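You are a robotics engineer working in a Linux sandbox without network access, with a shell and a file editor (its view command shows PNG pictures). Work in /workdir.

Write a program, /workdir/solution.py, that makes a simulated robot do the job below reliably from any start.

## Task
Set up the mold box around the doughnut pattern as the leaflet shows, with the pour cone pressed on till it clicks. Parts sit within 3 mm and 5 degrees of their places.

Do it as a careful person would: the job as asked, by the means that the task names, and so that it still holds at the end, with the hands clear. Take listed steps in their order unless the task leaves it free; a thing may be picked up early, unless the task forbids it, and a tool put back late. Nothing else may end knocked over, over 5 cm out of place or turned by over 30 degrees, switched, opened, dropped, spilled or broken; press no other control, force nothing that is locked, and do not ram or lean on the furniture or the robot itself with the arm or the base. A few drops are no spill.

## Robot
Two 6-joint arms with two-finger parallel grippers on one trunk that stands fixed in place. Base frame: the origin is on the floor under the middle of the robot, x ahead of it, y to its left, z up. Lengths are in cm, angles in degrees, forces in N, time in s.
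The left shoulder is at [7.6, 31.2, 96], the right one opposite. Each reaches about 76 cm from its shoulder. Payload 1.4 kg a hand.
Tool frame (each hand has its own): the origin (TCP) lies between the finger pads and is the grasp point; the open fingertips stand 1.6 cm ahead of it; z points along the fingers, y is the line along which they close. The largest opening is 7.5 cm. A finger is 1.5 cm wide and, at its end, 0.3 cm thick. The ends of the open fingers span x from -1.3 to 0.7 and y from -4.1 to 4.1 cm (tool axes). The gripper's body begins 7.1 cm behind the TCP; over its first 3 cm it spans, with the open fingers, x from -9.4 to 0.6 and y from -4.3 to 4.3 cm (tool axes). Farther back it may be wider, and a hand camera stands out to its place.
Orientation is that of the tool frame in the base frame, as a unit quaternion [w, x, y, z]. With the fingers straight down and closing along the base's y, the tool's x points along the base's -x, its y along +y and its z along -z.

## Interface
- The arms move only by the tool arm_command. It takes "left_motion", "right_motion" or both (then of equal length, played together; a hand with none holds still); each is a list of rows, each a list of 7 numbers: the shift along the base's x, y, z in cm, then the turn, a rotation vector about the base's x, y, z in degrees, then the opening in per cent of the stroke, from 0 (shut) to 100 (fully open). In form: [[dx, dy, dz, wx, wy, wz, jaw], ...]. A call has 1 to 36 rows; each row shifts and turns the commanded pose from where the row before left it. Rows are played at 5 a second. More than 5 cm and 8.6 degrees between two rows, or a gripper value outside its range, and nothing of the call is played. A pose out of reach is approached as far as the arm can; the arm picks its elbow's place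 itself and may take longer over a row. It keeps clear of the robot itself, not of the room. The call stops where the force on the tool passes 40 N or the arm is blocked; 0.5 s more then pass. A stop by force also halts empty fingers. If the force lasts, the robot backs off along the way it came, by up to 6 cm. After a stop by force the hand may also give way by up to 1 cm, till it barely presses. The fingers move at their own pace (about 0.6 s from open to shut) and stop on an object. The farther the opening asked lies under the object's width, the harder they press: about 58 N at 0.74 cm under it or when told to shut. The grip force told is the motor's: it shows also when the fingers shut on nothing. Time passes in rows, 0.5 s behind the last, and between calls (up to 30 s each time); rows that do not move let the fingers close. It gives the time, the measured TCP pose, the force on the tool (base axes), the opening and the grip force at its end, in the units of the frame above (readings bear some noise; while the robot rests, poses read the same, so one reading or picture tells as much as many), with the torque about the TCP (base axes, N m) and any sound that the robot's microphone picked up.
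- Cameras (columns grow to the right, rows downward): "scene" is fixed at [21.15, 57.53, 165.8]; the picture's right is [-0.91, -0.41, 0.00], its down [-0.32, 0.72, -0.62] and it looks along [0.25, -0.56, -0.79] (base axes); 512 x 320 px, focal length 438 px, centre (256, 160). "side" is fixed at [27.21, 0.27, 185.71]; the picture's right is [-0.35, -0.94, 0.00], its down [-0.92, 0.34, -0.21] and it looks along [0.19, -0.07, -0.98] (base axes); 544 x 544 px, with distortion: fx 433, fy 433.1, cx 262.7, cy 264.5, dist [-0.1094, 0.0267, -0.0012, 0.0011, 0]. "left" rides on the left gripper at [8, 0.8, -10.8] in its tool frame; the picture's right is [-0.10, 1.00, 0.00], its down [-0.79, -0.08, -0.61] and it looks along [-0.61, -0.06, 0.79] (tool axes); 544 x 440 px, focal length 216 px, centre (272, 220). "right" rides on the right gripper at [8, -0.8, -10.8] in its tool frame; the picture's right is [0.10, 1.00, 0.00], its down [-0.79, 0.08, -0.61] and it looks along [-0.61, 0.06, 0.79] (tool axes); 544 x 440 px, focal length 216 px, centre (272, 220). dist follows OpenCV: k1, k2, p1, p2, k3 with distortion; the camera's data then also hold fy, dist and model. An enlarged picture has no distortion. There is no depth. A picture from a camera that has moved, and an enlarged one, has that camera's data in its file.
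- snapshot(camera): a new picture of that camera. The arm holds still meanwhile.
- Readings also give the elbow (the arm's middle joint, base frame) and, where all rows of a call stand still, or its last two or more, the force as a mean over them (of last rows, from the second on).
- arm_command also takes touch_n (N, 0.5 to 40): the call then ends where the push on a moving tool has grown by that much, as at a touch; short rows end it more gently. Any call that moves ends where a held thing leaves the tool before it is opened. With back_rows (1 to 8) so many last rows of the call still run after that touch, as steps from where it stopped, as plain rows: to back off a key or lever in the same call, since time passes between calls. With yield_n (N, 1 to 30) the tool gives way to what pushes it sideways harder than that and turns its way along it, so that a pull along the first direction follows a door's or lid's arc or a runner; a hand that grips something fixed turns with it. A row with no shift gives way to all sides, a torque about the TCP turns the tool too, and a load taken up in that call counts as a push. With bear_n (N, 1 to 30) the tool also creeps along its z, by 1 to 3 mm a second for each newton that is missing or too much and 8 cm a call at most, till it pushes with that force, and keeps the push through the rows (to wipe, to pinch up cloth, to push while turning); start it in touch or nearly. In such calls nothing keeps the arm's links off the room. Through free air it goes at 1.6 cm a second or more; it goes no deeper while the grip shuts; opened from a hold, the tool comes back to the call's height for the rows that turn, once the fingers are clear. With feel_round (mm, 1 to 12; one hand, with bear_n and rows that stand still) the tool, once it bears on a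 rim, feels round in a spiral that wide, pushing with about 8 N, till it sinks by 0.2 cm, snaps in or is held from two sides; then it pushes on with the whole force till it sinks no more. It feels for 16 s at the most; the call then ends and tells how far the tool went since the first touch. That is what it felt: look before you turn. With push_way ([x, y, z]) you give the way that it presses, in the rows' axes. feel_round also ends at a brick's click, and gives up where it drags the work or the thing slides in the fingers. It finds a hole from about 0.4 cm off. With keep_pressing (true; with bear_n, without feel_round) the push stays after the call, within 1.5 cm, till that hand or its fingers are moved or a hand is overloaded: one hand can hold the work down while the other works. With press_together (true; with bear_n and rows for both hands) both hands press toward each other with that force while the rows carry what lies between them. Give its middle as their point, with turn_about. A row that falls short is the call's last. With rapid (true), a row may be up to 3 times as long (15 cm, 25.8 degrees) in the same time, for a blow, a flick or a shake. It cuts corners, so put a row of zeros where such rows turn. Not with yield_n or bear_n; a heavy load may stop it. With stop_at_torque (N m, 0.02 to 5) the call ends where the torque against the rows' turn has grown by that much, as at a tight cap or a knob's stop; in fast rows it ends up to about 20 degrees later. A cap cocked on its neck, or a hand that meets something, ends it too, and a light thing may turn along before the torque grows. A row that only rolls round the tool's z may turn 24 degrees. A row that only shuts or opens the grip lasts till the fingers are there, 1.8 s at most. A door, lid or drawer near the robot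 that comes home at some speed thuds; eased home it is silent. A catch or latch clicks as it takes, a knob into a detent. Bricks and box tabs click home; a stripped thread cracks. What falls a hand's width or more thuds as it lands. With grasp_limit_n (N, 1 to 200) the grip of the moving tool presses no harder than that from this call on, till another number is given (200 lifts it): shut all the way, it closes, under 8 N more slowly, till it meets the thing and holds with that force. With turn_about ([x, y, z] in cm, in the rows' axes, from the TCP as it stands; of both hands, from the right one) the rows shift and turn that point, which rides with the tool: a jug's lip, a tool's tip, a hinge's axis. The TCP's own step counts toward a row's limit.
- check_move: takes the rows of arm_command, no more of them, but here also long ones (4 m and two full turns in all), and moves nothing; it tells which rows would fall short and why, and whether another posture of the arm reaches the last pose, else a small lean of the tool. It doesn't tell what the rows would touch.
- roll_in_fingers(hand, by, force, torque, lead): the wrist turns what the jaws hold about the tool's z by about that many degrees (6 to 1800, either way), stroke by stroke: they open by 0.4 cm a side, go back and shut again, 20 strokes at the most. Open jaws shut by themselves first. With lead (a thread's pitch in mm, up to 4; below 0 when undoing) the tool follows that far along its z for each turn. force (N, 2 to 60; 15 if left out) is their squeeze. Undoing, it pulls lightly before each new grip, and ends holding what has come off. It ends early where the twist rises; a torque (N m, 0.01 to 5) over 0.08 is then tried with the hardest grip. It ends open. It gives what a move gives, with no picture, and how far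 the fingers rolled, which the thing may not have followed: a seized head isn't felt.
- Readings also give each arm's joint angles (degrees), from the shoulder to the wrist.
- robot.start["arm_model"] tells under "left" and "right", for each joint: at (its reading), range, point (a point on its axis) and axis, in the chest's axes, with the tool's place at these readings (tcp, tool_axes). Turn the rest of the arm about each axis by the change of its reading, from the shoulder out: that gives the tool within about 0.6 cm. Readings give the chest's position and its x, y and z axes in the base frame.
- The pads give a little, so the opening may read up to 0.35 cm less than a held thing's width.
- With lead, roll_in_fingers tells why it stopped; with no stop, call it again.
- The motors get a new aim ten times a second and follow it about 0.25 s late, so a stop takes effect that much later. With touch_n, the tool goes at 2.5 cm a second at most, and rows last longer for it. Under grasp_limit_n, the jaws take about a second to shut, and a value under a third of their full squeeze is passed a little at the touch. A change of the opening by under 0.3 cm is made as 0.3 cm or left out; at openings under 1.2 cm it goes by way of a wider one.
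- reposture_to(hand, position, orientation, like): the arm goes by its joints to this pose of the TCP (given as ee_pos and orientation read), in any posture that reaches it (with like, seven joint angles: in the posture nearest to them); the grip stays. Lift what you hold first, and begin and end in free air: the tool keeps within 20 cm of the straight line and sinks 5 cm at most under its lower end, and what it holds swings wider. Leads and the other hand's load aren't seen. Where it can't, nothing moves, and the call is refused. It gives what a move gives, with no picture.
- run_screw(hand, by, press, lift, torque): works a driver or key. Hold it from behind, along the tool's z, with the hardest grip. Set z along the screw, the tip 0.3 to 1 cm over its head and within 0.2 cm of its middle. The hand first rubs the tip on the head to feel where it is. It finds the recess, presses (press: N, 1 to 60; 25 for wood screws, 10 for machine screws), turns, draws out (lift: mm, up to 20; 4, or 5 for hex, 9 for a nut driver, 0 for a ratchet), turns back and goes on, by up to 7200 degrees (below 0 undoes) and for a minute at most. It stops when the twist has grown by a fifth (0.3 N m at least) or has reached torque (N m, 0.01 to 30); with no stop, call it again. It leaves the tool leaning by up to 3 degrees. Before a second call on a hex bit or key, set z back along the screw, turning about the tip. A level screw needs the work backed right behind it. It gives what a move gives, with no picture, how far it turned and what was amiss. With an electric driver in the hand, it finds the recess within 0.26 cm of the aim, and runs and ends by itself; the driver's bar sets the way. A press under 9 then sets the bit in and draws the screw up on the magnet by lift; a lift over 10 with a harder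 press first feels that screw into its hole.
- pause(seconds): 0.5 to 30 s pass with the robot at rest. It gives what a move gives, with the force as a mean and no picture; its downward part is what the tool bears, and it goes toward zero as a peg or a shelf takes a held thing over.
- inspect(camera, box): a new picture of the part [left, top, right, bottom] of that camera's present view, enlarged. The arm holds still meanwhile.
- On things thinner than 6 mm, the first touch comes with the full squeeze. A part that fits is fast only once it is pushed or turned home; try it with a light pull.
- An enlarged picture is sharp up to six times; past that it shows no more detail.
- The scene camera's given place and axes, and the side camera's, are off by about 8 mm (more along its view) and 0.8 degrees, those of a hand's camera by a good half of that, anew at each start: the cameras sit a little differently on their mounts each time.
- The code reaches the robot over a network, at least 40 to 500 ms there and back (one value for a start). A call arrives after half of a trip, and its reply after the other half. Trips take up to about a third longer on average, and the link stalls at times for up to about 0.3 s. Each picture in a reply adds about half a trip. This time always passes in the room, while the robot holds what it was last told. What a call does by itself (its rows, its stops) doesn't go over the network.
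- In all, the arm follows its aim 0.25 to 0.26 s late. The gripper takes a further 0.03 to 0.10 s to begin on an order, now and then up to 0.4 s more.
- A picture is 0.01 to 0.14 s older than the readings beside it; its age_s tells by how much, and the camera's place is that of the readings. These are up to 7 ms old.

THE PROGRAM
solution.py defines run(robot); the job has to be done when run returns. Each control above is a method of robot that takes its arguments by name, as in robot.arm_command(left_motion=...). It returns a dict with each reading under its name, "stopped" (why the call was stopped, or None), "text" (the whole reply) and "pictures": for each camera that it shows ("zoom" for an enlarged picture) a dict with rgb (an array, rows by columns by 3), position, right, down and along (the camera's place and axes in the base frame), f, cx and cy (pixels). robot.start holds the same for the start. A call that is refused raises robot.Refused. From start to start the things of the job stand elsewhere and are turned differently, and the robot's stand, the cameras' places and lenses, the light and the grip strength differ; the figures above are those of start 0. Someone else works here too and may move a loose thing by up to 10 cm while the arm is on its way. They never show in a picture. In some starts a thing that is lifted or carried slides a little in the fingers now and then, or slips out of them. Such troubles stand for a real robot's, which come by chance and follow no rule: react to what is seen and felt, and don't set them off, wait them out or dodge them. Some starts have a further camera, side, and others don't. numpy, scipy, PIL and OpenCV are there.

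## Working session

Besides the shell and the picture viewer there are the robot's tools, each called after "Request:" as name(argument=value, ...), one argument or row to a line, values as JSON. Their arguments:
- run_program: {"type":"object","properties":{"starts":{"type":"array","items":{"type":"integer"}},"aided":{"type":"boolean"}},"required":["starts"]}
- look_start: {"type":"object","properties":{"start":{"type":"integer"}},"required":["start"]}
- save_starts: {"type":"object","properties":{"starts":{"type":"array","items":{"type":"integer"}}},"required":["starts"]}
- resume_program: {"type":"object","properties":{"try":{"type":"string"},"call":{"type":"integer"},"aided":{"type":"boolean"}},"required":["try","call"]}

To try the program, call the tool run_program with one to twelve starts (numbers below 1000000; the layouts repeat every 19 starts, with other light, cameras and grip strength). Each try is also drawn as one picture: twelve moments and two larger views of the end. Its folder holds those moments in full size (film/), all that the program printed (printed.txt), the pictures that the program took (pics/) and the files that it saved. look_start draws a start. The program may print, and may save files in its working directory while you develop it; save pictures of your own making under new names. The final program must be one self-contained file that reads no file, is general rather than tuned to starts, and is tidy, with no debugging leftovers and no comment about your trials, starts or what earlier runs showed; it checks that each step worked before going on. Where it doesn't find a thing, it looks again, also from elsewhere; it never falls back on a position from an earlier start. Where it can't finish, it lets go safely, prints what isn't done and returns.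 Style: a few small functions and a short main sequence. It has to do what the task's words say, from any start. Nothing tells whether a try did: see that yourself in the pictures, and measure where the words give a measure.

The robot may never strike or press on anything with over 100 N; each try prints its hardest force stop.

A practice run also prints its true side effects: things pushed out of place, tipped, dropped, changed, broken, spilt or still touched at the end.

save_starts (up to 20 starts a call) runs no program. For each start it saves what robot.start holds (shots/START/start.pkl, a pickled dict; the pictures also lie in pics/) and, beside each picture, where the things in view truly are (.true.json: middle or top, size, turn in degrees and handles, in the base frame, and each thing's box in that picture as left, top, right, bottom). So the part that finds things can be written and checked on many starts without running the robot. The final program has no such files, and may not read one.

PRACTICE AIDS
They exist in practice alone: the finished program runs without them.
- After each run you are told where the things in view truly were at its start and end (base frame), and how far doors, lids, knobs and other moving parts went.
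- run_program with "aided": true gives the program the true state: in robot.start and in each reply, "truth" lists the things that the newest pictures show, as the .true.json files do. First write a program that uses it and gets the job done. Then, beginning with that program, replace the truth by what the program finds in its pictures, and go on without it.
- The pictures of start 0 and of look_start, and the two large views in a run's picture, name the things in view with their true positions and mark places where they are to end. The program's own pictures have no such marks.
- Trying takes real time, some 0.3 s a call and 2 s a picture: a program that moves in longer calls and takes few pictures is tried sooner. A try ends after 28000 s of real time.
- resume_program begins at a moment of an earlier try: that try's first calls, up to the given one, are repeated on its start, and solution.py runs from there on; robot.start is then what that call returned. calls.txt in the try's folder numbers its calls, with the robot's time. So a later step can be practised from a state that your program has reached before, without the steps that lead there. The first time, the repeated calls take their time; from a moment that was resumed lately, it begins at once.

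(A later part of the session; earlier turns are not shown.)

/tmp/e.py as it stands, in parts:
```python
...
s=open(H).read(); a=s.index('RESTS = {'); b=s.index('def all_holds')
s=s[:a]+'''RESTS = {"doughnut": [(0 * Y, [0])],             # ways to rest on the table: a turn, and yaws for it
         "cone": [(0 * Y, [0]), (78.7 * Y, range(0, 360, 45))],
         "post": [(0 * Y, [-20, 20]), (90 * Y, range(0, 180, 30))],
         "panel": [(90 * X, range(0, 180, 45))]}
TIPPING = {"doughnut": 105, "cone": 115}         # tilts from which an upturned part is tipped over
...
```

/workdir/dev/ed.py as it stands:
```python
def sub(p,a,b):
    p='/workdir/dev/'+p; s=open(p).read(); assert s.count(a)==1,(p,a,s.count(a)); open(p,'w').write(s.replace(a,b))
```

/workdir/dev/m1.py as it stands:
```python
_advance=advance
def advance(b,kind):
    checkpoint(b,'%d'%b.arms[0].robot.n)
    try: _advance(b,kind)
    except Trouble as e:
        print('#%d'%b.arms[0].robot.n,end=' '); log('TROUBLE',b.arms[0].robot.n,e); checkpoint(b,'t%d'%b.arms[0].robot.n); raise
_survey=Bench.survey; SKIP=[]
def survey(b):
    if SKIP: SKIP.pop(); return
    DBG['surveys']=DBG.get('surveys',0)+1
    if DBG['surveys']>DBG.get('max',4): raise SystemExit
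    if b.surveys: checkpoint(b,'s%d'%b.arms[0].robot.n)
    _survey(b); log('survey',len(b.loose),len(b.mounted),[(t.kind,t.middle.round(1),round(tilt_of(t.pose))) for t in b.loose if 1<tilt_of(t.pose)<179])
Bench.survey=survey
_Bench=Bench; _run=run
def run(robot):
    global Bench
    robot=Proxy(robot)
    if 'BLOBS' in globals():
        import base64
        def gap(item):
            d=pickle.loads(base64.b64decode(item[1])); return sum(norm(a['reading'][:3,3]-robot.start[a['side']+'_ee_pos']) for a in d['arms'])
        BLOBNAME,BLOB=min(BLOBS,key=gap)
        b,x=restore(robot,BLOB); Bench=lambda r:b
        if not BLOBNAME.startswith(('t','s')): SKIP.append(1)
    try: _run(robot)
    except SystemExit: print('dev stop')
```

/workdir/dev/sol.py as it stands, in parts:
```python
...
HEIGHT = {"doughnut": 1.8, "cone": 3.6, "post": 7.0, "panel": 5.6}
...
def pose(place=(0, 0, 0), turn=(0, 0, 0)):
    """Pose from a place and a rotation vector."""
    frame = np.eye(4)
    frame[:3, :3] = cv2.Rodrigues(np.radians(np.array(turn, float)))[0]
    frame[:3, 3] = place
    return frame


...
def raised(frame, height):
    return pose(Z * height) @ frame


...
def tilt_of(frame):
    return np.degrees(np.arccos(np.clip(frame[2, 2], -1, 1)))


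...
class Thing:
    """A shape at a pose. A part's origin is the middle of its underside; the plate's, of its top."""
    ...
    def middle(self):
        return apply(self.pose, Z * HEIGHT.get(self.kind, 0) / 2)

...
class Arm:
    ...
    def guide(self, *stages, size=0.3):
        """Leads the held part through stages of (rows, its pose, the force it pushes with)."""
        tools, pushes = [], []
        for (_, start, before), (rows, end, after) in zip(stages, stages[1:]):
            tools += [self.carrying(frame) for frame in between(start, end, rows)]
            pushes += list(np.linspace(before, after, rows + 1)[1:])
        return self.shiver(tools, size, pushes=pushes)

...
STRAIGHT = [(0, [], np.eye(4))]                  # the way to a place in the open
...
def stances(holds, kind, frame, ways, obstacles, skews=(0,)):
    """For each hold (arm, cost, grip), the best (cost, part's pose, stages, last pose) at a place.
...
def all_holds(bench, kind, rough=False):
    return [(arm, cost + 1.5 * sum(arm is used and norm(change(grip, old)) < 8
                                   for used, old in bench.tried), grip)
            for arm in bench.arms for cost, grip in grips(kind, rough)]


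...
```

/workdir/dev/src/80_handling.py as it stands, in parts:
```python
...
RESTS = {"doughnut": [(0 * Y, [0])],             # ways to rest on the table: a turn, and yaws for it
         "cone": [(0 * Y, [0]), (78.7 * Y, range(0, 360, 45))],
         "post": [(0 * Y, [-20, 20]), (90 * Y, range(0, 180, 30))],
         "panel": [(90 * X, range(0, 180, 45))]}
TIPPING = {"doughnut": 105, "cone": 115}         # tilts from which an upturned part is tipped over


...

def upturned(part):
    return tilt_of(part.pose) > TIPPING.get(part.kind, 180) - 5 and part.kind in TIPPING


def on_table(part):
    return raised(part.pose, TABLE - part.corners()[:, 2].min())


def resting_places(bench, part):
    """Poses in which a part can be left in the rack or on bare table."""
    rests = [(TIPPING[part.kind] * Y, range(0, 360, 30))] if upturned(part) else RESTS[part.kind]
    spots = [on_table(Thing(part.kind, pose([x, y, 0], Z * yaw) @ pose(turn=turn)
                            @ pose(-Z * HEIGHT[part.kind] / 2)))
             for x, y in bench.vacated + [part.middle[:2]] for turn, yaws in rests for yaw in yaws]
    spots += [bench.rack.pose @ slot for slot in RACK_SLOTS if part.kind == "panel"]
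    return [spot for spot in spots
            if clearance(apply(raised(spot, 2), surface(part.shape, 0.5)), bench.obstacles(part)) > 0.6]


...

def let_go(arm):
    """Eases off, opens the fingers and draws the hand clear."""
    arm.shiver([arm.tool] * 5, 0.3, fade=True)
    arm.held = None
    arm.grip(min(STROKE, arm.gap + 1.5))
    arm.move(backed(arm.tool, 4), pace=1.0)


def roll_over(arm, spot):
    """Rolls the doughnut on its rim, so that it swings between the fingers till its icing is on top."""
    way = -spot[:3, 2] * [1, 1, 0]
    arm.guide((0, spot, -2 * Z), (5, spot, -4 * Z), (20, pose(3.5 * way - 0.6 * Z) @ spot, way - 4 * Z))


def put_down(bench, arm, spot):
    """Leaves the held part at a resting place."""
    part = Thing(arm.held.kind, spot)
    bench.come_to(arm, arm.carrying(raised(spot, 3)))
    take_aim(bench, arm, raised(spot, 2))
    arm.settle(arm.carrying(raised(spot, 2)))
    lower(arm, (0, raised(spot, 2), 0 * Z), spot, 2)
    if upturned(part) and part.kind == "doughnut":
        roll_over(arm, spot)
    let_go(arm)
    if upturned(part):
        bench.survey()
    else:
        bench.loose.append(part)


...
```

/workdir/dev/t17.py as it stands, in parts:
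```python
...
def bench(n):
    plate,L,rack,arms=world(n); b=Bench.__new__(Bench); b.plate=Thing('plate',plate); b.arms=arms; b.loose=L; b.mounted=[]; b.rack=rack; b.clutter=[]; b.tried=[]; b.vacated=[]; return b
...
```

View /workdir/pics/a.png

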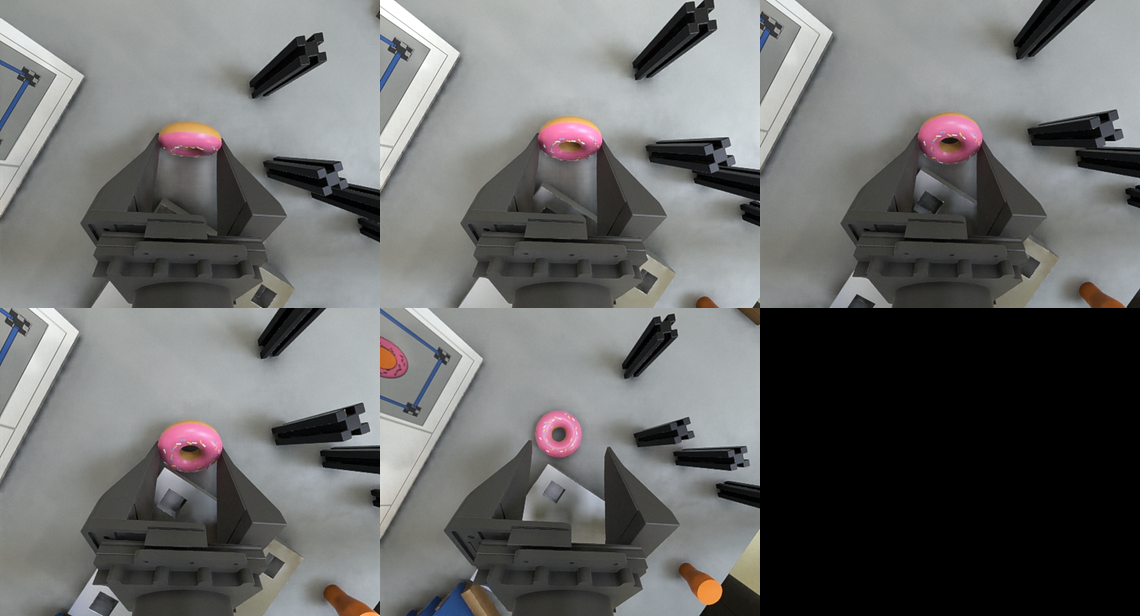

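```bash
cd /workdir/dev; cat t26.py; python3 - <<'E'
from ed import sub
sub('src/80_handling.py','''TIPPING = {"doughnut": 105, "cone": 115}         # tilts from which an upturned part is tipped over
''','''TIPPING = {"doughnut": (78, 3), "cone": (115, 0)}    # tilt and height at which an upturned part is let go
''')
sub('src/80_handling.py','''def upturned(part):
    return tilt_of(part.pose) > TIPPING.get(part.kind, 180) - 5 and part.kind in TIPPING


''','')
sub('src/80_handling.py','''    rests = [(TIPPING[part.kind] * Y, range(0, 360, 30))] if upturned(part) else RESTS[part.kind]
    spots = [on_table(Thing(part.kind, pose([x, y, 0], Z * yaw) @ pose(turn=turn)
                            @ pose(-Z * HEIGHT[part.kind] / 2)))
             for x, y in bench.vacated + [part.middle[:2]] for turn, yaws in rests for yaw in yaws]
''','''    rests, lift = RESTS[part.kind], 0
    if part.kind in TIPPING and tilt_of(part.pose) > 120:
        tilt, lift = TIPPING[part.kind]
        rests = [(tilt * Y, range(0, 360, 30))]
    spots = [raised(on_table(Thing(part.kind, pose([x, y, 0], Z * yaw) @ pose(turn=turn)
                                   @ pose(-Z * HEIGHT[part.kind] / 2))), lift)
             for x, y in bench.vacated + [part.middle[:2]] for turn, yaws in rests for yaw in yaws]
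''')
sub('src/80_handling.py','''def roll_over(arm, spot):
    """Rolls the doughnut on its rim, so that it swings between the fingers till its icing is on top."""
    way = -spot[:3, 2] * [1, 1, 0]
    arm.guide((0, spot, -2 * Z), (5, spot, -4 * Z), (20, pose(3.5 * way - 0.6 * Z) @ spot, way - 4 * Z))


''','')
sub('src/80_handling.py','''    if upturned(part) and part.kind == "doughnut":
        roll_over(arm, spot)
    let_go(arm)
    if upturned(part):
        bench.survey()
''','''    let_go(arm)
    if part.kind in TIPPING and abs(tilt_of(spot) - TIPPING[part.kind][0]) < 1:
        bench.survey()
''')
E
./build.sh debug.py m2.py m1.py
```

```text
from t17 import *
def go(a):
    n,k,mode=a; R=np.random.default_rng(n*7+len(k)); t0=time.time(); b=bench(n)
    for kk in HEIGHT:
        if kk==k: break
        for p in [p for p in b.loose if p.kind==kk]: b.loose.remove(p); b.vacated.append(p.place[:2]); b.mounted.append(Thing(kk,b.free_seats(kk)[0]))
    parts=[p for p in b.loose if p.kind==k]; p=parts[R.integers(len(parts))]; b.loose.remove(p)
    if k!='panel': b.vacated.append(p.place[:2])
    turn=RESTS[k][-1][0] if mode=='lie' else 180*Y
    for i in range(200):
        xy=p.place[:2]+R.normal(size=2)*(3+i*.1); q=Thing(k,on_table(Thing(k,pose([*xy,74],Z*R.uniform(0,360))@pose(turn=turn)@pose(-Z*HEIGHT[k]/2))))
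        if min(o.distance(apply(q.pose,surface(q.shape,.5))).min() for o in b.obstacles())>.3 and xy[0]>28: break
    b.loose.append(q)
    return f'{n} {k} at {xy.round(0)} axis {q.pose[:2,2].round(1)}'+play(b,k,9)+f' {time.time()-t0:.0f}s'
if __name__=='__main__':
    for t in Pool(2).imap(go,[(n,sys.argv[1],sys.argv[2]) for n in ([int(a) for a in sys.argv[3:]] or range(19))]): print(t.replace('\n    '+sys.argv[1],' |').replace('\n',' '))
```

```bash
cd /workdir/dev; export OMP_NUM_THREADS=1; timeout 570 python3 t26.py doughnut inv 0 1 2 3 4 5 6 7 8 9 | cut -c1-260
```

```text
0 doughnut at [ 38. -29.] axis [-0.  0.]     FAIL the doughnut is out of reach 1s
1 doughnut at [ 36. -17.] axis [-0. -0.]     FAIL the doughnut is out of reach 2s
2 doughnut at [ 38. -33.] axis [0. 0.]     FAIL the doughnut is out of reach 1s
3 doughnut at [ 39. -33.] axis [-0. -0.]     FAIL the doughnut is out of reach 1s
4 doughnut at [ 50. -28.] axis [ 0. -0.]     FAIL the doughnut is out of reach 1s
5 doughnut at [ 38. -13.] axis [0. 0.]     FAIL the doughnut is out of reach 2s
6 doughnut at [ 38. -10.] axis [-0. -0.]     FAIL the doughnut is out of reach 1s
7 doughnut at [ 29. -22.] axis [ 0. -0.]     FAIL the doughnut is out of reach 1s
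8 doughnut at [ 40. -29.] axis [0. 0.]     FAIL the doughnut is out of reach 1s
9 doughnut at [52. -7.] axis [ 0. -0.]     FAIL the doughnut is out of reach 1s
```

```bash
cd /workdir/dev; export OMP_NUM_THREADS=1; cat > t35.py <<'E'
from t17 import *
b=bench(1); p=[p for p in b.loose if p.kind=='doughnut'][0]; b.loose.remove(p)
holds=[h for h in all_holds(b,'doughnut',True) if h[1]==1 and h[0].side=='right']
print([round(np.degrees(np.arctan2(h[2][0,2],-h[2][2,2]))) for h in holds])
for xy in ([40,-30],[55,-25],[38,-10]):
  q=Thing('doughnut',on_table(Thing('doughnut',pose([*xy,74])@pose(turn=180*Y))))
  print(xy,'take',[round(s[0],1) for s in stances(holds,'doughnut',q.pose,STRAIGHT,[])])
  for tilt,lift in ((85,3),(80,3),(80,4),(80,5),(75,5)):
    r=np.array([[s[0] for s in stances(holds,'doughnut',raised(on_table(Thing('doughnut',pose([*xy,0],Z*yaw)@pose(turn=tilt*Y))),lift),STRAIGHT,[])] for yaw in range(0,360,30)])
    print('   ',tilt,lift,r.min(0).round(1).tolist())
E
python3 t35.py
```

```text
[50, 135, 140, 145, 150, -150, -145, -140]
[40, -30] take [inf, inf, inf, np.float64(2.2), np.float64(1.9), np.float64(1.3), np.float64(1.4), np.float64(1.5)]
    85 3 [0.8, 0.5, 0.8, 0.9, 2.5, inf, 2.4, 1.0]
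    80 3 [0.8, 0.8, 0.9, 2.9, inf, inf, inf, 2.5]
    80 4 [0.8, 0.8, 0.9, 1.2, 5.0, inf, 2.2, 1.0]
    80 5 [0.8, 0.8, 0.8, 0.9, 1.3, 2.1, 1.0, 1.0]
    75 5 [0.8, 0.8, 0.9, 1.4, inf, inf, 2.2, 1.0]
[55, -25] take [inf, inf, inf, np.float64(2.5), np.float64(2.2), np.float64(1.4), np.float64(1.5), np.float64(1.6)]
    85 3 [1.0, 0.6, 0.6, 0.6, 2.0, inf, 2.7, 1.3]
    80 3 [0.9, 0.6, 0.6, 2.3, inf, inf, inf, 2.9]
    80 4 [0.9, 0.6, 0.6, 0.6, 3.0, inf, 2.6, 1.3]
    80 5 [0.9, 0.6, 0.6, 0.6, 0.7, 2.2, 1.3, 1.3]
    75 5 [0.9, 0.6, 0.6, 0.7, inf, inf, 2.3, 1.3]
[38, -10] take [inf, inf, inf, np.float64(2.2), np.float64(2.0), np.float64(1.4), np.float64(1.5), np.float64(1.6)]
    85 3 [0.8, 0.5, 0.5, 0.5, 2.1, inf, 2.4, 1.0]
    80 3 [0.8, 0.5, 0.5, 2.5, inf, inf, inf, 2.5]
    80 4 [0.8, 0.5, 0.5, 0.8, 3.7, inf, 2.3, 1.0]
    80 5 [0.8, 0.5, 0.5, 0.8, 0.9, 2.2, 1.1, 1.0]
    75 5 [0.8, 0.5, 0.7, 0.9, inf, inf, 2.3, 1.1]
```

```bash
cd /workdir/dev; export OMP_NUM_THREADS=1; sed -i 's/"doughnut": (78, 3)/"doughnut": (80, 4)/' src/80_handling.py; ./build.sh; timeout 570 python3 t26.py doughnut inv | cut -c1-200; cat > m12.py <<'E'
_adv2=advance; FAKE=[1]
def advance(b,kind):
    if FAKE and kind=='doughnut':
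        FAKE.pop()
        for t in b.loose:
            if t.kind=='doughnut' and tilt_of(t.pose)<90: t.pose=t.pose@pose(Z*1.9,Y*180)
    if kind=='cone': raise SystemExit
    _adv2(b,kind)
E
./build.sh debug.py m2.py blob.py m1.py m12.py
```

```text
multiprocessing.pool.RemoteTraceback: 
"""
Traceback (most recent call last):
  File "/workdir/dev/t26.py", line 14, in go
    return f'{n} {k} at {xy.round(0)} axis {q.pose[:2,2].round(1)}'+play(b,k,9)+f' {time.time()-t0:.0f}s'
                                                                    ~~~~^^^^^^^
  File "/workdir/dev/t17.py", line 14, in play
    if upturned(part): return txt+' '+showplan(p)
       ^^^^^^^^
NameError: name 'upturned' is not defined. Did you mean: 'turned'?
"""

The above exception was the direct cause of the following exception:

Traceback (most recent call last):
  File "/workdir/dev/t26.py", line 16, in <module>
    for t in Pool(2).imap(go,[(n,sys.argv[1],sys.argv[2]) for n in ([int(a) for a in sys.argv[3:]] or range(19))]): print(t.replace('\n    '+sys.argv[1],' |').replace('\n',' '))
             ~~~~~~~~~~~~^^^^^^^^^^^^^^^^^^^^^^^^^^^^^^^^^^^^^^^^^^^^^^^^^^^^^^^^^^^^^^^^^^^^^^^^^^^^^^^^^^^^^^^^^
NameError: name 'upturned' is not defined
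```

```bash
cd /workdir/dev; export OMP_NUM_THREADS=1; python3 - <<'E'
from ed import sub
sub('src/80_handling.py','''def on_table(part):''','''def upturned(part):
    """Whether a part has yet to be tipped over before it can be taken the right way up."""
    return tilt_of(part.pose) > {"doughnut": 60, "cone": 100}.get(part.kind, np.inf)


def on_table(part):''')
sub('src/80_handling.py','''    if part.kind in TIPPING and tilt_of(part.pose) > 120:''','''    if upturned(part):''')
sub('src/80_handling.py','''    if part.kind in TIPPING and abs(tilt_of(spot) - TIPPING[part.kind][0]) < 1:''','''    if upturned(part):''')
E
./build.sh; timeout 570 python3 t26.py doughnut inv | cut -c1-200; ./build.sh debug.py m2.py blob.py m1.py m12.py
```

```text
0 doughnut at [ 38. -29.] axis [-0.  0.] r4.6 t140 a1 h-5>-90 [ 38. -29.]>[ 38. -30.] RELAY 3s
1 doughnut at [ 36. -17.] axis [-0. -0.] r5.6 t140 a1 h26>120 [ 36. -17.]>[ 36. -16.] RELAY 3s
2 doughnut at [ 38. -33.] axis [0. 0.] r5.6 t140 a1 h-43>-90 [ 38. -33.]>[ 38. -34.] RELAY 2s
3 doughnut at [ 39. -33.] axis [-0. -0.] r4.7 t140 a1 h-8>-90 [ 39. -33.]>[ 39. -34.] RELAY 3s
4 doughnut at [ 50. -28.] axis [ 0. -0.] r8.5 t140 a1 h7>-90 [ 50. -28.]>[ 50. -29.] RELAY 1s
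5 doughnut at [ 38. -13.] axis [0. 0.] r6.5 t140 a1 h22>120 [ 38. -13.]>[ 37. -14.] RELAY 4s
6 doughnut at [ 38. -10.] axis [-0. -0.] r5.7 t140 a1 h32>-90 [ 38. -10.]>[ 37. -10.] RELAY 3s
7 doughnut at [ 29. -22.] axis [ 0. -0.] r5.5 t140 a1 h-57>-90 [ 29. -22.]>[ 28. -25.] RELAY 3s
8 doughnut at [ 40. -29.] axis [0. 0.] r5.5 t140 a1 h9>-120 [ 40. -29.]>[ 40. -30.] RELAY 3s
9 doughnut at [52. -7.] axis [ 0. -0.]     FAIL the doughnut is out of reach 1s
10 doughnut at [ 40. -26.] axis [-0. -0.] r5.4 t140 a1 h7>-90 [ 40. -26.]>[ 40. -27.] RELAY 3s
11 doughnut at [ 38. -15.] axis [-0.  0.] r4.9 t140 a1 h32>-90 [ 38. -15.]>[ 38. -16.] RELAY 3s
12 doughnut at [ 54. -16.] axis [ 0. -0.]     FAIL the doughnut is out of reach 1s
13 doughnut at [ 41. -25.] axis [-0. -0.] r4.6 t140 a1 h4>-90 [ 41. -25.]>[ 41. -25.] RELAY 3s
14 doughnut at [40.  4.] axis [0. 0.] l5.9 t145 a-1 h-121>-60 [40.  4.]>[37.  3.] RELAY 3s
15 doughnut at [ 60. -22.] axis [0. 0.] r7.4 t145 a-1 h127>145 [ 60. -22.]>[ 60. -23.] RELAY 2s
16 doughnut at [35. 20.] axis [-0.  0.] l4.9 t140 a1 h-30>-120 [35. 20.]>[35. 19.] RELAY 4s
17 doughnut at [ 45. -21.] axis [-0.  0.] r5.8 t145 a-1 h-57>90 [ 45. -21.]>[ 50. -16.] RELAY 2s
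18 doughnut at [ 55. -24.] axis [-0. -0.] r7.1 t145 a-1 h-104>-60 [ 55. -24.]>[ 52. -24.] RELAY 2s
```

Request:
resume_program(
  try="044_start88",
  call=63,
)

```text
start 88: the program ran to its end; ended at 442 s after 105 calls; force stops 0; side effects: none; picture: runs/055_start88/film.png
truly, at the start (base frame, cm): doughnut pattern middle [57.8, -14.4, 74.9], turned 176.0 degrees; corner post middle [41.5, -18.9, 77.5], turned -42.0 degrees; corner post middle [47.7, -17.8, 77.5], turned -126.0 degrees; corner post middle [54.2, -24.2, 77.5], turned -134.0 degrees; corner post middle [33.5, -18.8, 77.5], turned 49.0 degrees; mold panel middle [57.3, 23.7, 77.3], turned -27.0 degrees; mold panel middle [55.7, 20.5, 77.3], turned -27.0 degrees; mold panel middle [54.0, 17.3, 77.3], turned -27.0 degrees; mold panel middle [52.4, 14.0, 77.3], turned -27.0 degrees; pour cone middle [31.0, -6.0, 75.8], turned -99.0 degrees; letter c block middle [36.8, -48.5, 75.6], turned -90.0 degrees; letter a block middle [36.8, -41.0, 75.6], turned -90.0 degrees; display sign middle [44.8, 56.2, 83.5], turned 180.0 degrees; letter t block middle [45.3, -48.5, 75.6], turned -90.0 degrees; letter m block middle [45.3, -41.0, 75.6], turned -90.0 degrees; sign rest middle [44.8, 56.5, 75.0], turned -90.0 degrees
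truly, at the end (base frame, cm): doughnut pattern middle [47.9, 0.6, 77.1], turned -170.0 degrees; corner post middle [41.5, -18.9, 77.5], turned -42.0 degrees; corner post middle [47.7, -17.8, 77.5], turned -126.0 degrees; corner post middle [54.2, -24.2, 77.5], turned -134.0 degrees; corner post middle [33.5, -18.8, 77.5], turned 49.0 degrees; mold panel middle [57.3, 23.7, 77.3], turned -27.0 degrees; mold panel middle [55.7, 20.5, 77.3], turned -27.0 degrees; mold panel middle [54.0, 17.3, 77.3], turned -27.0 degrees; mold panel middle [52.4, 14.0, 77.3], turned -27.0 degrees; pour cone middle [31.0, -6.0, 75.8], turned -99.0 degrees; mold base middle [47.8, 0.5, 76.5], turned -90.0 degrees; slotted block middle [54.9, 18.9, 74.8], turned -117.0 degrees; display sign middle [44.8, 56.2, 83.5], turned 180.0 degrees; leaflet middle [78.5, 7.4, 87.3], turned -87.0 degrees; sign rest middle [44.8, 56.5, 75.0], turned -90.0 degrees; letter m block middle [45.3, -41.0, 75.6], turned -90.0 degrees
#63 Setback: the doughnut is out of reach.
dev stop
```

Request:
resume_program(
  try="044_start82",
  call=72,
)

```text
start 82: the program ran to its end; ended at 1297 s after 363 calls; force stops 0; side effects: mold pattern on the floor; picture: runs/056_start82/film.png
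truly, at the start (base frame, cm): doughnut pattern middle [37.0, -8.7, 74.9], turned 12.0 degrees; corner post middle [70.8, 4.4, 77.5], turned -114.0 degrees; corner post middle [60.3, -26.2, 77.5], turned -176.0 degrees; corner post middle [46.0, -23.0, 77.5], turned 17.0 degrees; corner post middle [52.9, -18.6, 77.5], turned 67.0 degrees; mold panel middle [46.0, 24.0, 77.3], turned 33.0 degrees; mold panel middle [47.9, 21.0, 77.3], turned 33.0 degrees; mold panel middle [49.9, 17.9, 77.3], turned 33.0 degrees; mold panel middle [51.8, 14.9, 77.3], turned 33.0 degrees; pour cone middle [45.3, -12.0, 75.8], turned 102.0 degrees; letter c block middle [46.8, -48.5, 75.6], turned -90.0 degrees; letter a block middle [46.8, -41.0, 75.6], turned -90.0 degrees; display sign middle [54.8, 56.2, 83.5], turned 180.0 degrees; tube lid middle [45.8, 66.0, 74.7], turned 180.0 degrees; letter t block middle [55.3, -48.5, 75.6], turned -90.0 degrees; sign rest middle [54.8, 56.5, 75.0], turned -90.0 degrees
truly, at the end (base frame, cm): doughnut pattern middle [15.6, -25.4, 0.9], turned 70.0 degrees; corner post middle [70.8, 4.4, 77.5], turned -114.0 degrees; corner post middle [60.3, -26.2, 77.5], turned -176.0 degrees; corner post middle [46.0, -23.0, 77.5], turned 17.0 degrees; corner post middle [52.9, -18.6, 77.5], turned 67.0 degrees; mold panel middle [46.0, 24.0, 77.3], turned 33.0 degrees; mold panel middle [47.9, 21.0, 77.3], turned 33.0 degrees; mold panel middle [49.9, 17.9, 77.3], turned 33.0 degrees; mold panel middle [51.8, 14.9, 77.3], turned 33.0 degrees; pour cone middle [45.3, -12.0, 75.8], turned 102.0 degrees; display sign middle [54.8, 56.2, 83.5], turned 180.0 degrees; letter a block middle [46.8, -41.0, 75.6], turned -90.0 degrees; letter c block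 middle [46.8, -48.5, 75.6], turned -90.0 degrees; sign rest middle [54.8, 56.5, 75.0], turned -90.0 degrees; tube lid middle [45.8, 66.0, 74.7], turned 180.0 degrees; slotted block middle [48.9, 19.5, 74.8], turned -57.0 degrees
#181 Setback: the doughnut is not where it was.
#264 Setback: the doughnut is not where it was.
#347 Setback: the doughnut is not where it was.
#434 Setback: the doughnut is not where it was.
dev stop
```

```bash
cd /workdir/dev; cat ../runs/056_start82/log.txt | head -40; cat src/50_finding.py src/30_vision.py
```

```text
#72 doughnut l5.8 t145 a-1 h-149>-30 [ 38. -10.]>[ 38. -10.] RELAY
    align sighting 0.3 False
  seen (array([0.31, 0.73, 0.18]), '0.77')
    align sighting 0.3 False
  seen (array([-0.15, -0.11,  0.11]), '0.92')
    align take_aim 0.12 False
    align take_aim 0.4 [ 0.2 -0.2  0.5  1.  -0.2 -0.6]
  letgo z 80.03
survey 10 0 [('doughnut', array([ 50.5, -40.7,  76.2]), 136)]
#178 doughnut r4.4 t135 a-1 h51>60 [ 50. -41.]>[ 38. -10.] RELAY
    align sighting 0.3 False
  seen None
TROUBLE 181 the doughnut is not where it was
survey 10 0 [('doughnut', array([ 58.9, -40. ,  76.2]), 136)]
#261 doughnut r4.8 t145 a-1 h53>90 [ 58. -40.]>[ 39. -10.] RELAY
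    align sighting 0.3 False
  seen None
TROUBLE 264 the doughnut is not where it was
survey 10 0 [('doughnut', array([ 58.9, -40.2,  75.7]), 154)]
#344 doughnut r6.7 t135 a-1 h68>60 [ 59. -40.]>[ 38. -10.] RELAY
    align sighting 0.3 False
  seen None
TROUBLE 347 the doughnut is not where it was
survey 10 0 [('doughnut', array([ 50. , -40.8,  76.2]), 136)]
#431 doughnut r6.3 t145 a-1 h67>60 [ 50. -41.]>[ 50. -42.] RELAY
    align sighting 0.3 False
  seen None
TROUBLE 434 the doughnut is not where it was
# ---------------------------------------------------------------- finding things

CELL = 0.25
GRID = np.stack(np.meshgrid(np.arange(22, 92, CELL), np.arange(-55, 55, CELL), indexing="ij"), -1)


def covered(picture, things):
    """A mask of the picture's margin and of the pixels that these things or the hand take up."""
    mask = np.pad(np.zeros(picture.size[::-1] - 2, np.float32), 1, constant_values=1)
    for thing in [*things, *picture.hand]:
        for solid in thing.shape:
            corners = np.clip(picture.project(apply(thing.pose, solid.corners)), -9e3, 9e3)
            cv2.fillConvexPoly(mask, cv2.convexHull(corners.astype(np.int32)), 1)
    return cv2.dilate(mask, np.ones((7, 7)))


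def plan_view(picture, image, height):
    """An image of the picture laid onto the level at this height over the table."""
    return sample(image, picture.project(np.dstack([GRID, np.full(GRID.shape[:2], TABLE + height)])))


def peaks(score, count, apart):
    """The highest cells of a plan view, as (score, x, y), at least so many cm apart."""
    score, found = score.copy(), []
    for _ in range(count):
        cell = np.unravel_index(np.argmax(score), score.shape)
        found.append((score[cell], *GRID[cell]))
        score[norm(GRID - GRID[cell], axis=2) < apart] = -np.inf
    return found


def plate_guesses(picture):
    """Plate poses whose rim and sockets line up with the directions of the picture's edges."""
    view = cv2.GaussianBlur(plan_view(picture, picture.rgb, PLATE_TOP), (0, 0), 0.7)
    seen = plan_view(picture, covered(picture, []), PLATE_TOP) < 0.1
    slope = cv2.Sobel(view, -1, 0, 1) + 1j * cv2.Sobel(view, -1, 1, 0)
    field = (slope ** 2).sum(2) / ((np.abs(slope) ** 2).sum(2) + 0.06) * seen
    field = [cv2.GaussianBlur(np.float32(part), (0, 0), 1.5) for part in (field.real, field.imag)]
    sides = [(solid.corners[:, :2].mean(0), np.ptp(solid.corners[:, 0]) / 2)
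             for solid in SHAPES["plate"]]
    rim = np.array([(complex(*middle) + normal * half * (1 + 1j * t), normal)
                    for middle, half in sides for normal in (1, 1j, -1, -1j)
                    for t in np.linspace(-0.9, 0.9, 30 if half > 2 else 5)])
    guesses = []
    for yaw, scale in itertools.product(range(-45, 45, 5), (0.92, 1, 1.08)):
        places, normals = (rim * np.exp(1j * np.radians(yaw))).T
        cells = np.rint(np.c_[places.real, places.imag] * scale / CELL).astype(int) + 54
        kernel = np.zeros((109, 109), complex)
        np.add.at(kernel, tuple(cells.T), normals ** 2)
        score = cv2.filter2D(field[0], -1, kernel.real) + cv2.filter2D(field[1], -1, kernel.imag)
        value, x, y = peaks(score, 1, 0)[0]
        guesses.append((value, x, y, yaw, scale))
    poses = []
    for _, x, y, yaw, scale in sorted(guesses, reverse=True)[:5]:
        place = picture.eye + (np.array([x, y, TABLE + PLATE_TOP]) - picture.eye) / scale
        poses.append(pose(place, Z * yaw))
    return poses


def find_plate(picture, plate, parts):
    """The plate with these parts on it, wherever in the picture it is now, or None."""
    fits = []
    for guess in [plate.pose] + plate_guesses(picture):
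        guess = guess @ pose(turn=Z * 90 * round((yaw_of(plate.pose) - yaw_of(guess)) / 90))
        fits.append(fit(picture, Thing("plate", guess), [1, 1, 1.5, 4, 4, 4], picture.hand,
                        riders=[part.moved(guess @ inv(plate.pose)) for part in parts]))
    best = max(fits, key=lambda found: found.count * found.support)
    return best if best.support > (0.7 if parts else 0.85) and best.count > 70 else None


def table_grey(picture, plate):
    angles = np.radians(np.arange(0, 360, 3))
    ring = [(r * np.cos(a), r * np.sin(a), -PLATE_TOP) for r in (12.5, 15) for a in angles]
    pixels = picture.project(apply(plate.pose, ring))
    return np.median(sample(picture.data["rgb"], pixels[picture.contains(pixels)]), 0)


def agreement(pictures, measure, heights, known=()):
    """Plan view of how well all pictures, at all these heights, bear out a measure of colour."""
    total = 0
    for picture in pictures:
        seen = 1 - covered(picture, known)
        image = np.float32(np.dstack([measure(picture.rgb) * seen, seen]))
        total = total + sum(plan_view(picture, image, height) for height in heights)
    return total[..., 0] / (total[..., 1] + 0.3 * len(heights))


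def blobs(pictures, colour, heights, size, known, count):
    """The places in plan where patches of a colour, of about this radius, stand out most."""
    score = agreement(pictures, lambda rgb: likeness(colour, rgb), heights, known)
    score = (cv2.GaussianBlur(score, (0, 0), size / CELL)
             - cv2.GaussianBlur(score, (0, 0), (2 * size + 1.5) / CELL))
    return [(x, y) for value, x, y in peaks(score, count, 2.5 * size + 1) if value > 0.04]


def showing(pictures, thing, others):
    """The pictures that show most of a thing, the best first."""
    points = apply(thing.pose, surface(thing.shape, thing.radius / 6))

    def share(picture):
        seen = picture.contains(picture.project(points))
        for other in others + picture.hand:
            seen &= ~other.blocks(picture.eye, points)
        return seen.mean()

    rated = [(share(picture), norm(picture.eye - thing.place), picture) for picture in pictures]
    return [picture for seen, _, picture in sorted(rated, key=lambda r: r[1] / (r[0] + 0.01) ** 4)
            if seen > 0.4]


def slid(thing, seen):
    """The thing, shifted along the table and turned about the vertical to where it was seen."""
    step = change(pose(thing.middle), seen.pose @ inv(thing.pose) @ pose(thing.middle))
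    return thing.moved(changed(pose(thing.middle), step * [1, 1, 0, 0, 0, 1]) @ pose(-thing.middle))


def confirm(guess, pictures, known, doubt=0.7, yaws=(0,)):
    """How well several pictures bear a guess out (0 to 1), and the thing as they show it."""
    fits = []
    for picture in showing(pictures, guess, known)[:4]:
        span = np.clip(2.5 * doubt * picture.focal / norm(guess.place - picture.eye), 5, 48)
        tries = [fit(picture, Thing(guess.kind, guess.pose @ pose(turn=Z * yaw), guess.shape),
                     [doubt, doubt, 0.2, 0.5, 0.5, 8], known + picture.hand, span, pose(guess.middle))
                 for yaw in yaws]
        fits.append(max(tries, key=lambda found: found.support))
    if len(fits) < 2:
        return 0, guess
    merits = [np.mean([other.support * ramp(norm(other.middle - found.middle), 2, 0.7)
                       for other in fits]) + 0.01 * found.support for found in fits]
    return max(merits), slid(guess, fits[np.argmax(merits)])


def colour_evidence(picture, kind, known):
    """An image that is positive where a new part of a kind shows, and negative where none can be."""
    lit = ramp(picture.rgb[..., 0], 0.7, 0.95) if kind == "doughnut" else 1      # its shadow is tinged
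    match = np.maximum(likeness(kind, picture.rgb) * lit, 0.4 * covered(picture, known))
    match[covered(picture, [thing for thing in known if thing.kind == kind]) > 0] = 0.4
    return cv2.GaussianBlur(np.float32(match - 0.5), (0, 0), 1.2)


def coverage(picture, evidence, clouds):
    """For each cloud of points, roughly the sum of the evidence over the area that it covers."""
    pixels = picture.project(clouds)
    spread = pixels - pixels.mean(1, keepdims=True)
    area = np.sqrt(np.abs(np.linalg.det(spread.transpose(0, 2, 1) @ spread)))
    return area * sample(evidence, pixels).mean(1)


def hunt(kind, place, pictures, known):
    """A part near a place that may lie any way: the pose that covers its colour in all pictures."""
    pictures = showing(pictures, Thing(kind, pose(place - Z * HEIGHT[kind] / 2)), [])[:10]
    images = [colour_evidence(picture, kind, known) * norm(picture.eye - place) ** 2
              for picture in pictures]
    points = surface(SHAPES[kind], HEIGHT[kind] / 5) - Z * HEIGHT[kind] / 2
    points = points[norm(points[:, :2], axis=1) > 1.6] if kind == "doughnut" else points
    random, count = np.random.default_rng(0), 1200
    places, turns = np.array([place]), np.eye(3)[None]
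    for width in 1.6 * 0.76 ** np.arange(15):
        pick = np.arange(count) % len(places)
        steps = width * random.normal(size=(count, 6)) * random.uniform(size=(count, 1))
        places = places[pick] + 2 * steps[:, :3]
        turns = Rotation.from_rotvec(steps[:, 3:]).as_matrix() @ turns[pick]
        clouds = 0.92 * points @ turns.transpose(0, 2, 1)
        places[:, 2] = np.maximum(places[:, 2], TABLE - clouds[..., 2].min(1))
        score = sum((coverage(picture, image, places[:, None] + clouds)
                     for picture, image in zip(pictures, images)), np.zeros(count))
        if kind == "doughnut":
            score[np.abs(turns[:, 2, 2]) < 0.7] = -np.inf        # it can't stand on its rim
        best = np.argsort(-score)[:30]
        places, turns = places[best], turns[best]
    turn = Rotation.from_matrix(turns[0]).as_rotvec(degrees=True)
    return Thing(kind, pose(places[0], turn) @ pose(-Z * HEIGHT[kind] / 2))


def polished(part, pictures, known):
    """The part, shifted and turned freely to fit its outline in one picture after the other."""
    for picture in 2 * showing(pictures, part, known)[3::-1]:
        span = np.clip(picture.focal / norm(part.middle - picture.eye), 5, 24)
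        seen = fit(picture, part, [0.3] * 3 + [4] * 3, known + picture.hand, span, pose(part.middle))
        part = seen if seen.support > 0.5 else part
    return part


def rested(part, level):
    """The part with its stablest face flat on a level over the table, if it nearly lies so."""
    faces = Solid(part.corners() - part.middle).planes
    faces = faces[faces[:, 2] < -0.95]
    if len(faces):
        *normal, depth = faces[np.argmax(faces[:, 3])]
        height = TABLE + level - depth
        if abs(part.middle[2] - height) < 0.55:
            turn = Rotation.align_vectors([-Z], [normal])[0].as_rotvec(degrees=True)
            return part.moved(pose([*part.middle[:2], height], turn) @ pose(-part.middle))
    return part


def ring_match(colour, doughnut, radius, lift, pictures, known):
    """How well a circle about a doughnut's middle shows a colour, in the better pictures."""
    angles = np.radians(np.arange(0, 360, 15))
    ring = apply(doughnut.pose, [(radius * np.cos(a), radius * np.sin(a), 0.95) for a in angles])
    return np.median([likeness(colour, sample(picture.rgb, picture.project(ring + lift * Z))).mean()
                      for picture in showing(pictures, doughnut, known)[:3]] or [0])


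def oriented(doughnut, pictures, known):
    """The doughnut, turned over if need be so that its own z points to the side with the icing."""
    iced = ring_match("icing", doughnut, 1.9, 0.8, pictures, known) > 0.25
    flip = pose(Z * HEIGHT["doughnut"], Y * 180)
    return doughnut if iced == (tilt_of(doughnut.pose) < 90) else Thing("doughnut", doughnut.pose @ flip)


def detect_clutter(pictures, known):
    """Low coloured things other than the known ones, as columns."""
    score = agreement(pictures, lambda rgb: ramp(np.ptp(rgb, axis=-1) / rgb.max(-1).clip(0.5),
                                                 0.15, 0.3), (1, 2.8))
    places = GRID[::5, ::5][score[::5, ::5] > 0.85]
    for thing in known:
        places = places[thing.distance(np.c_[places, np.full(len(places), TABLE + 1)]) > 1.2]
    return [Thing("clutter", pose([x, y, TABLE])) for x, y in places
            if any(norm(thing.place[:2] - (x, y)) < 16 for thing in known)]


# ---------------------------------------------------------------- pictures and outline fitting

def ramp(value, low, high):
    return np.clip((value - low) / (high - low), 0, 1)


def likeness(kind, rgb):
    """How well colours, given relative to the table's grey, match a kind of thing (0 to 1)."""
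    r, g, b = rgb[..., 0], rgb[..., 1], rgb[..., 2]

    def excess(one, other):
        return (one - other) / (one + other + 0.1)

    if kind in ("panel", "panels"):
        return ramp(excess(b, r), 0.08, 0.22)
    if kind == "post":
        return ramp(rgb.max(-1), 0.7, 0.35) * ramp(excess(b, r), 0.3, 0.15)
    if kind == "fingertips":
        return ramp(rgb.max(-1), 0.9, 0.5)
    if kind == "cone":
        return ramp(excess(r, b), 0.12, 0.3) * ramp(excess(g, b), 0.03, 0.12)
    if kind == "icing":
        return ramp(excess(r, g), 0.06, 0.14) * ramp(excess(b, g), 0.0, 0.05)
    return ramp(excess(r, np.minimum(g, b)), 0.07, 0.18)


def sample(image, pixels):
    flat = pixels.reshape(len(pixels), -1, 2).astype(np.float32)
    values = cv2.remap(image, flat[..., 0], flat[..., 1], cv2.INTER_LINEAR,
                       borderMode=cv2.BORDER_REPLICATE)
    return values.reshape(pixels.shape[:-1] + image.shape[2:])


def camera_of(data):
    camera = pose(data["position"])
    axes = np.c_[data["right"], data["down"], data["along"]]
    camera[:3, :3] = Rotation.from_matrix(axes).as_matrix()
    return camera


class Picture:
    """A picture with its colours relative to the table's grey and the camera's believed pose."""

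    def __init__(self, data, camera, grey, hand):
        self.rgb = data["rgb"].astype(np.float32) / np.float32(grey)
        self.size = np.array(self.rgb.shape[1::-1])
        self.focal = data["f"]
        self.centre = np.array([data["cx"], data["cy"]]) - 0.5
        self.data, self.camera, self.hand = data, camera, hand

    @property
    def eye(self):
        return self.camera[:3, 3]

    def project(self, points):
        seen = apply(inv(self.camera), points)
        return seen[..., :2] / np.maximum(seen[..., 2:], 0.01) * self.focal + self.centre

    def contains(self, pixels):
        return ((pixels > 3) & (pixels < self.size - 4)).all(-1)


def solid_outline(picture, corners):
    """Points along a convex solid's silhouette, with their outward normals in the picture."""
    depth = apply(inv(picture.camera), corners)[:, 2] - 1
    ahead = depth > 0
    if ahead.sum() < 2:
        return np.zeros((0, 3)), np.zeros((0, 2))
    share = (depth[ahead, None] / (depth[ahead, None] - depth[~ahead]))[..., None]
    cuts = corners[ahead, None] * (1 - share) + corners[~ahead] * share
    corners = np.vstack([corners[ahead], cuts.reshape(-1, 3)])
    ring = corners[cv2.convexHull(np.float32(picture.project(corners)), returnPoints=False)[:, 0]]
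    edges = np.roll(ring, -1, 0) - ring
    lengths = norm(edges, axis=1) + 1e-9
    ends = np.cumsum(lengths)
    step = 3 * norm(ring.mean(0) - picture.eye) / picture.focal
    along = np.arange(step / 2, ends[-1], step)
    k = np.searchsorted(ends, along)
    points = ring[k] + edges[k] * (1 - (ends[k] - along) / lengths[k])[:, None]
    ways = picture.project(ring[k] + edges[k]) - picture.project(ring[k])
    return points, ways[:, ::-1] * [1, -1] / (norm(ways, axis=1)[:, None] + 1e-9)


def faces_toward(solid, eye):
    """The corners of those faces of a solid that the eye sees at more than a grazing angle."""
    faces = [(plane[:3], solid.corners[np.abs(solid.corners @ plane[:3] + plane[3]) < 0.01])
             for plane in solid.planes]
    return [face for normal, face in faces
            if (eye - face.mean(0)) @ normal > 0.16 * norm(eye - face.mean(0))]


def outline(picture, thing, others):
    """The stretches of a thing's silhouette that the picture can show.

    A panel mirrors the room when it is seen edge on, so it is outlined face by face.
    """
    solids = [solid.corners for solid in thing.shape]
    if thing.kind == "panel":
        solids = faces_toward(thing.shape[0], apply(inv(thing.pose), picture.eye)) or solids
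    pieces = [solid_outline(picture, apply(thing.pose, corners)) for corners in solids]
    points, normals = (np.vstack(part) for part in zip(*pieces))
    keep = picture.contains(picture.project(points))
    points, normals = points[keep], normals[keep]
    keep = np.ones(len(points), bool)
    if thing.kind not in ("plate", "panel"):
        pixel = (points - picture.eye) @ picture.camera[:3, 2:3] / picture.focal
        outside = points + 1.5 * pixel * normals @ picture.camera[:3, :2].T
        keep = ~thing.blocks(picture.eye, outside, reach=9)
    for other in others:
        merges = other.kind == thing.kind == "post"          # black shows no edge before black
        keep &= ~other.blocks(picture.eye, points, margin=0.12, reach=9 if merges else 1)
    return points[keep], normals[keep]


def edge_evidence(picture, kinds, pixels, normals, span):
    """Offsets across the outline, and how much each looks like the thing's edge at each point."""
    step = max(0.5, span / 12)
    offsets = np.arange(-round(span / step) - 4, round(span / step) + 5) * step
    image = cv2.GaussianBlur(picture.rgb, (0, 0), max(0.6, 0.7 * step))
    line = pixels[:, None] + offsets[:, None] * normals[:, None]
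    sideways = (normals[:, ::-1] * [-1, 1])[:, None]
    colours = np.mean([sample(image, line + k * sideways) for k in (-1.2, 0, 1.2)], 0)
    contrast = norm(colours[:, 5:-3] - colours[:, 3:-5], axis=2)
    for kind in set(kinds) - {"plate"}:
        match = likeness(kind, colours[kinds == kind])
        inside, outside = match[:, :-8], match[:, 8:] * (0.4 if kind == "panel" else 1)
        contrast[kinds == kind] *= 0.5 * np.clip(inside - outside, 0, 1)
    return offsets[4:-4], contrast


def importance(slopes, spread):
    """Weights, 1 on average, that favour the few points which alone pin some movement down."""
    lever = (slopes @ inv(slopes.T @ slopes + np.diag(spread ** -2.0)) * slopes).sum(1)
    return 0.5 + 0.5 * lever / lever.mean()


def best_shift(offsets, contrast, slopes, here, spread):
    """Random search for the pose change that lays most of the outline on edges."""
    merit = contrast / (contrast + max(0.04, np.median(contrast.max(1))))
    merit *= importance(slopes, spread)[:, None]
    span, rows = offsets[-1], np.arange(len(merit))
    stiffness = np.diag(spread ** -2.0) + slopes.T @ slopes / len(merit) * (2.5 / span) ** 2
    root = np.linalg.cholesky(inv(stiffness))
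    random = np.random.default_rng(0)
    best = np.zeros((1, 7))
    for width in (1, 0.4, 0.25, 0.15, 0.1):
        trials = best[np.arange(900) % len(best)] + width * random.normal(size=(900, 7)) @ root.T
        trials = np.vstack([best, trials])
        cells = np.rint((trials @ slopes.T + span) / (offsets[1] - offsets[0])).astype(int)
        inside = (cells >= 0) & (cells < len(offsets))
        score = (merit[rows, np.clip(cells, 0, len(offsets) - 1)] * inside).mean(1)
        score -= 0.004 * (((here + trials) / spread) ** 2).sum(1)
        best = trials[np.argsort(-score)[:12]]
    return best[0]


def nearest_shift(offsets, contrast, slopes, here, spread):
    """Robust least squares on the nearest edges; also gives which points found one."""
    span, rows = offsets[-1], np.arange(len(contrast))
    k = np.argmax((contrast * np.exp(-0.5 * (offsets / span) ** 2))[:, 1:-1], 1) + 1
    before, peak, after = (contrast[rows, k + i] for i in (-1, 0, 1))
    bend = np.minimum(before - 2 * peak + after, -1e-9)
    goal = offsets[k] + 0.5 * (offsets[1] - offsets[0]) * np.clip((before - after) / bend, -1, 1)
    strength, step = ramp(peak, 0.012, 0.04) * importance(slopes, spread), np.zeros(7)
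    for scale in (0.6, 0.4, 0.25, 0.25):
        weight = strength / (1 + ((goal - slopes @ step) / (scale * span)) ** 2) ** 2
        weight *= min(0.5, 25 / len(weight))
        step = np.linalg.solve(slopes.T @ (slopes * weight[:, None]) + np.diag(spread ** -2.0),
                               slopes.T @ (weight * goal) - here / spread ** 2)
    return step, strength * (np.abs(goal - slopes @ step) < 1.5)


def fit(picture, thing, spread, others=(), span=12, pivot=None, riders=()):
    """Moves a copy of the thing till its outline, and those of its riders, lie on the picture's edges.

    spread holds the likely shifts and turns about the pivot's axes (the thing's own if left out).
    The outline may also swell or shrink a little, as blur and glare make it do.
    The copy's support is the share of the visible outline that was found, its count the points.
    """
    pivot = thing.pose if pivot is None else pivot
    spread, here, found = np.r_[spread, 1.5], np.zeros(7), np.zeros(1)

    def motion(x):
        return pivot @ pose(x[:3], x[3:6]) @ inv(pivot)

    for span in [span / 2 ** k for k in range(5) if span / 2 ** k > 4] + [4, 3, 2.5]:
        group = [each.moved(motion(here)) for each in (thing, *riders)]
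        lines = [outline(picture, each, [*others, *(rest for rest in group if rest is not each)])
                 for each in group]
        points, normals = (np.vstack(part) for part in zip(*lines))
        if len(points) < 12:
            found = np.zeros(1)
            break
        pixels, own = picture.project(points), apply(inv(motion(here)), points)
        slopes = np.array([((picture.project(apply(motion(here + nudge), own)) - pixels)
                            * normals).sum(1) / 0.001 for nudge in 0.001 * np.eye(7)]).T
        slopes[:, 6] = 1
        kinds = np.repeat([each.kind for each in group], [len(line[0]) for line in lines])
        evidence = edge_evidence(picture, kinds, pixels + here[6] * normals, normals, span)
        if span > 4:
            step = best_shift(*evidence, slopes, here, spread)
        else:
            step, found = nearest_shift(*evidence, slopes, here, spread)
        here = here + step
    result = thing.moved(motion(here))
    result.support, result.count, result.swell = found.mean(), found.sum(), here[6]
    return result


def best_fit(picture, thing, spread, others, pivot=None):
    """A fit that is tried with an ever wider search till nearly all of the outline is found."""
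    fits = []
    for span, share in ((16, 0.4), (40, 1), (80, 1.6)):
        fits.append(fit(picture, thing, np.multiply(spread, share), others, span, pivot))
        if fits[-1].support > 0.95:
            break
    return max(fits, key=lambda found: found.support - 0.03 * fits.index(found))
```

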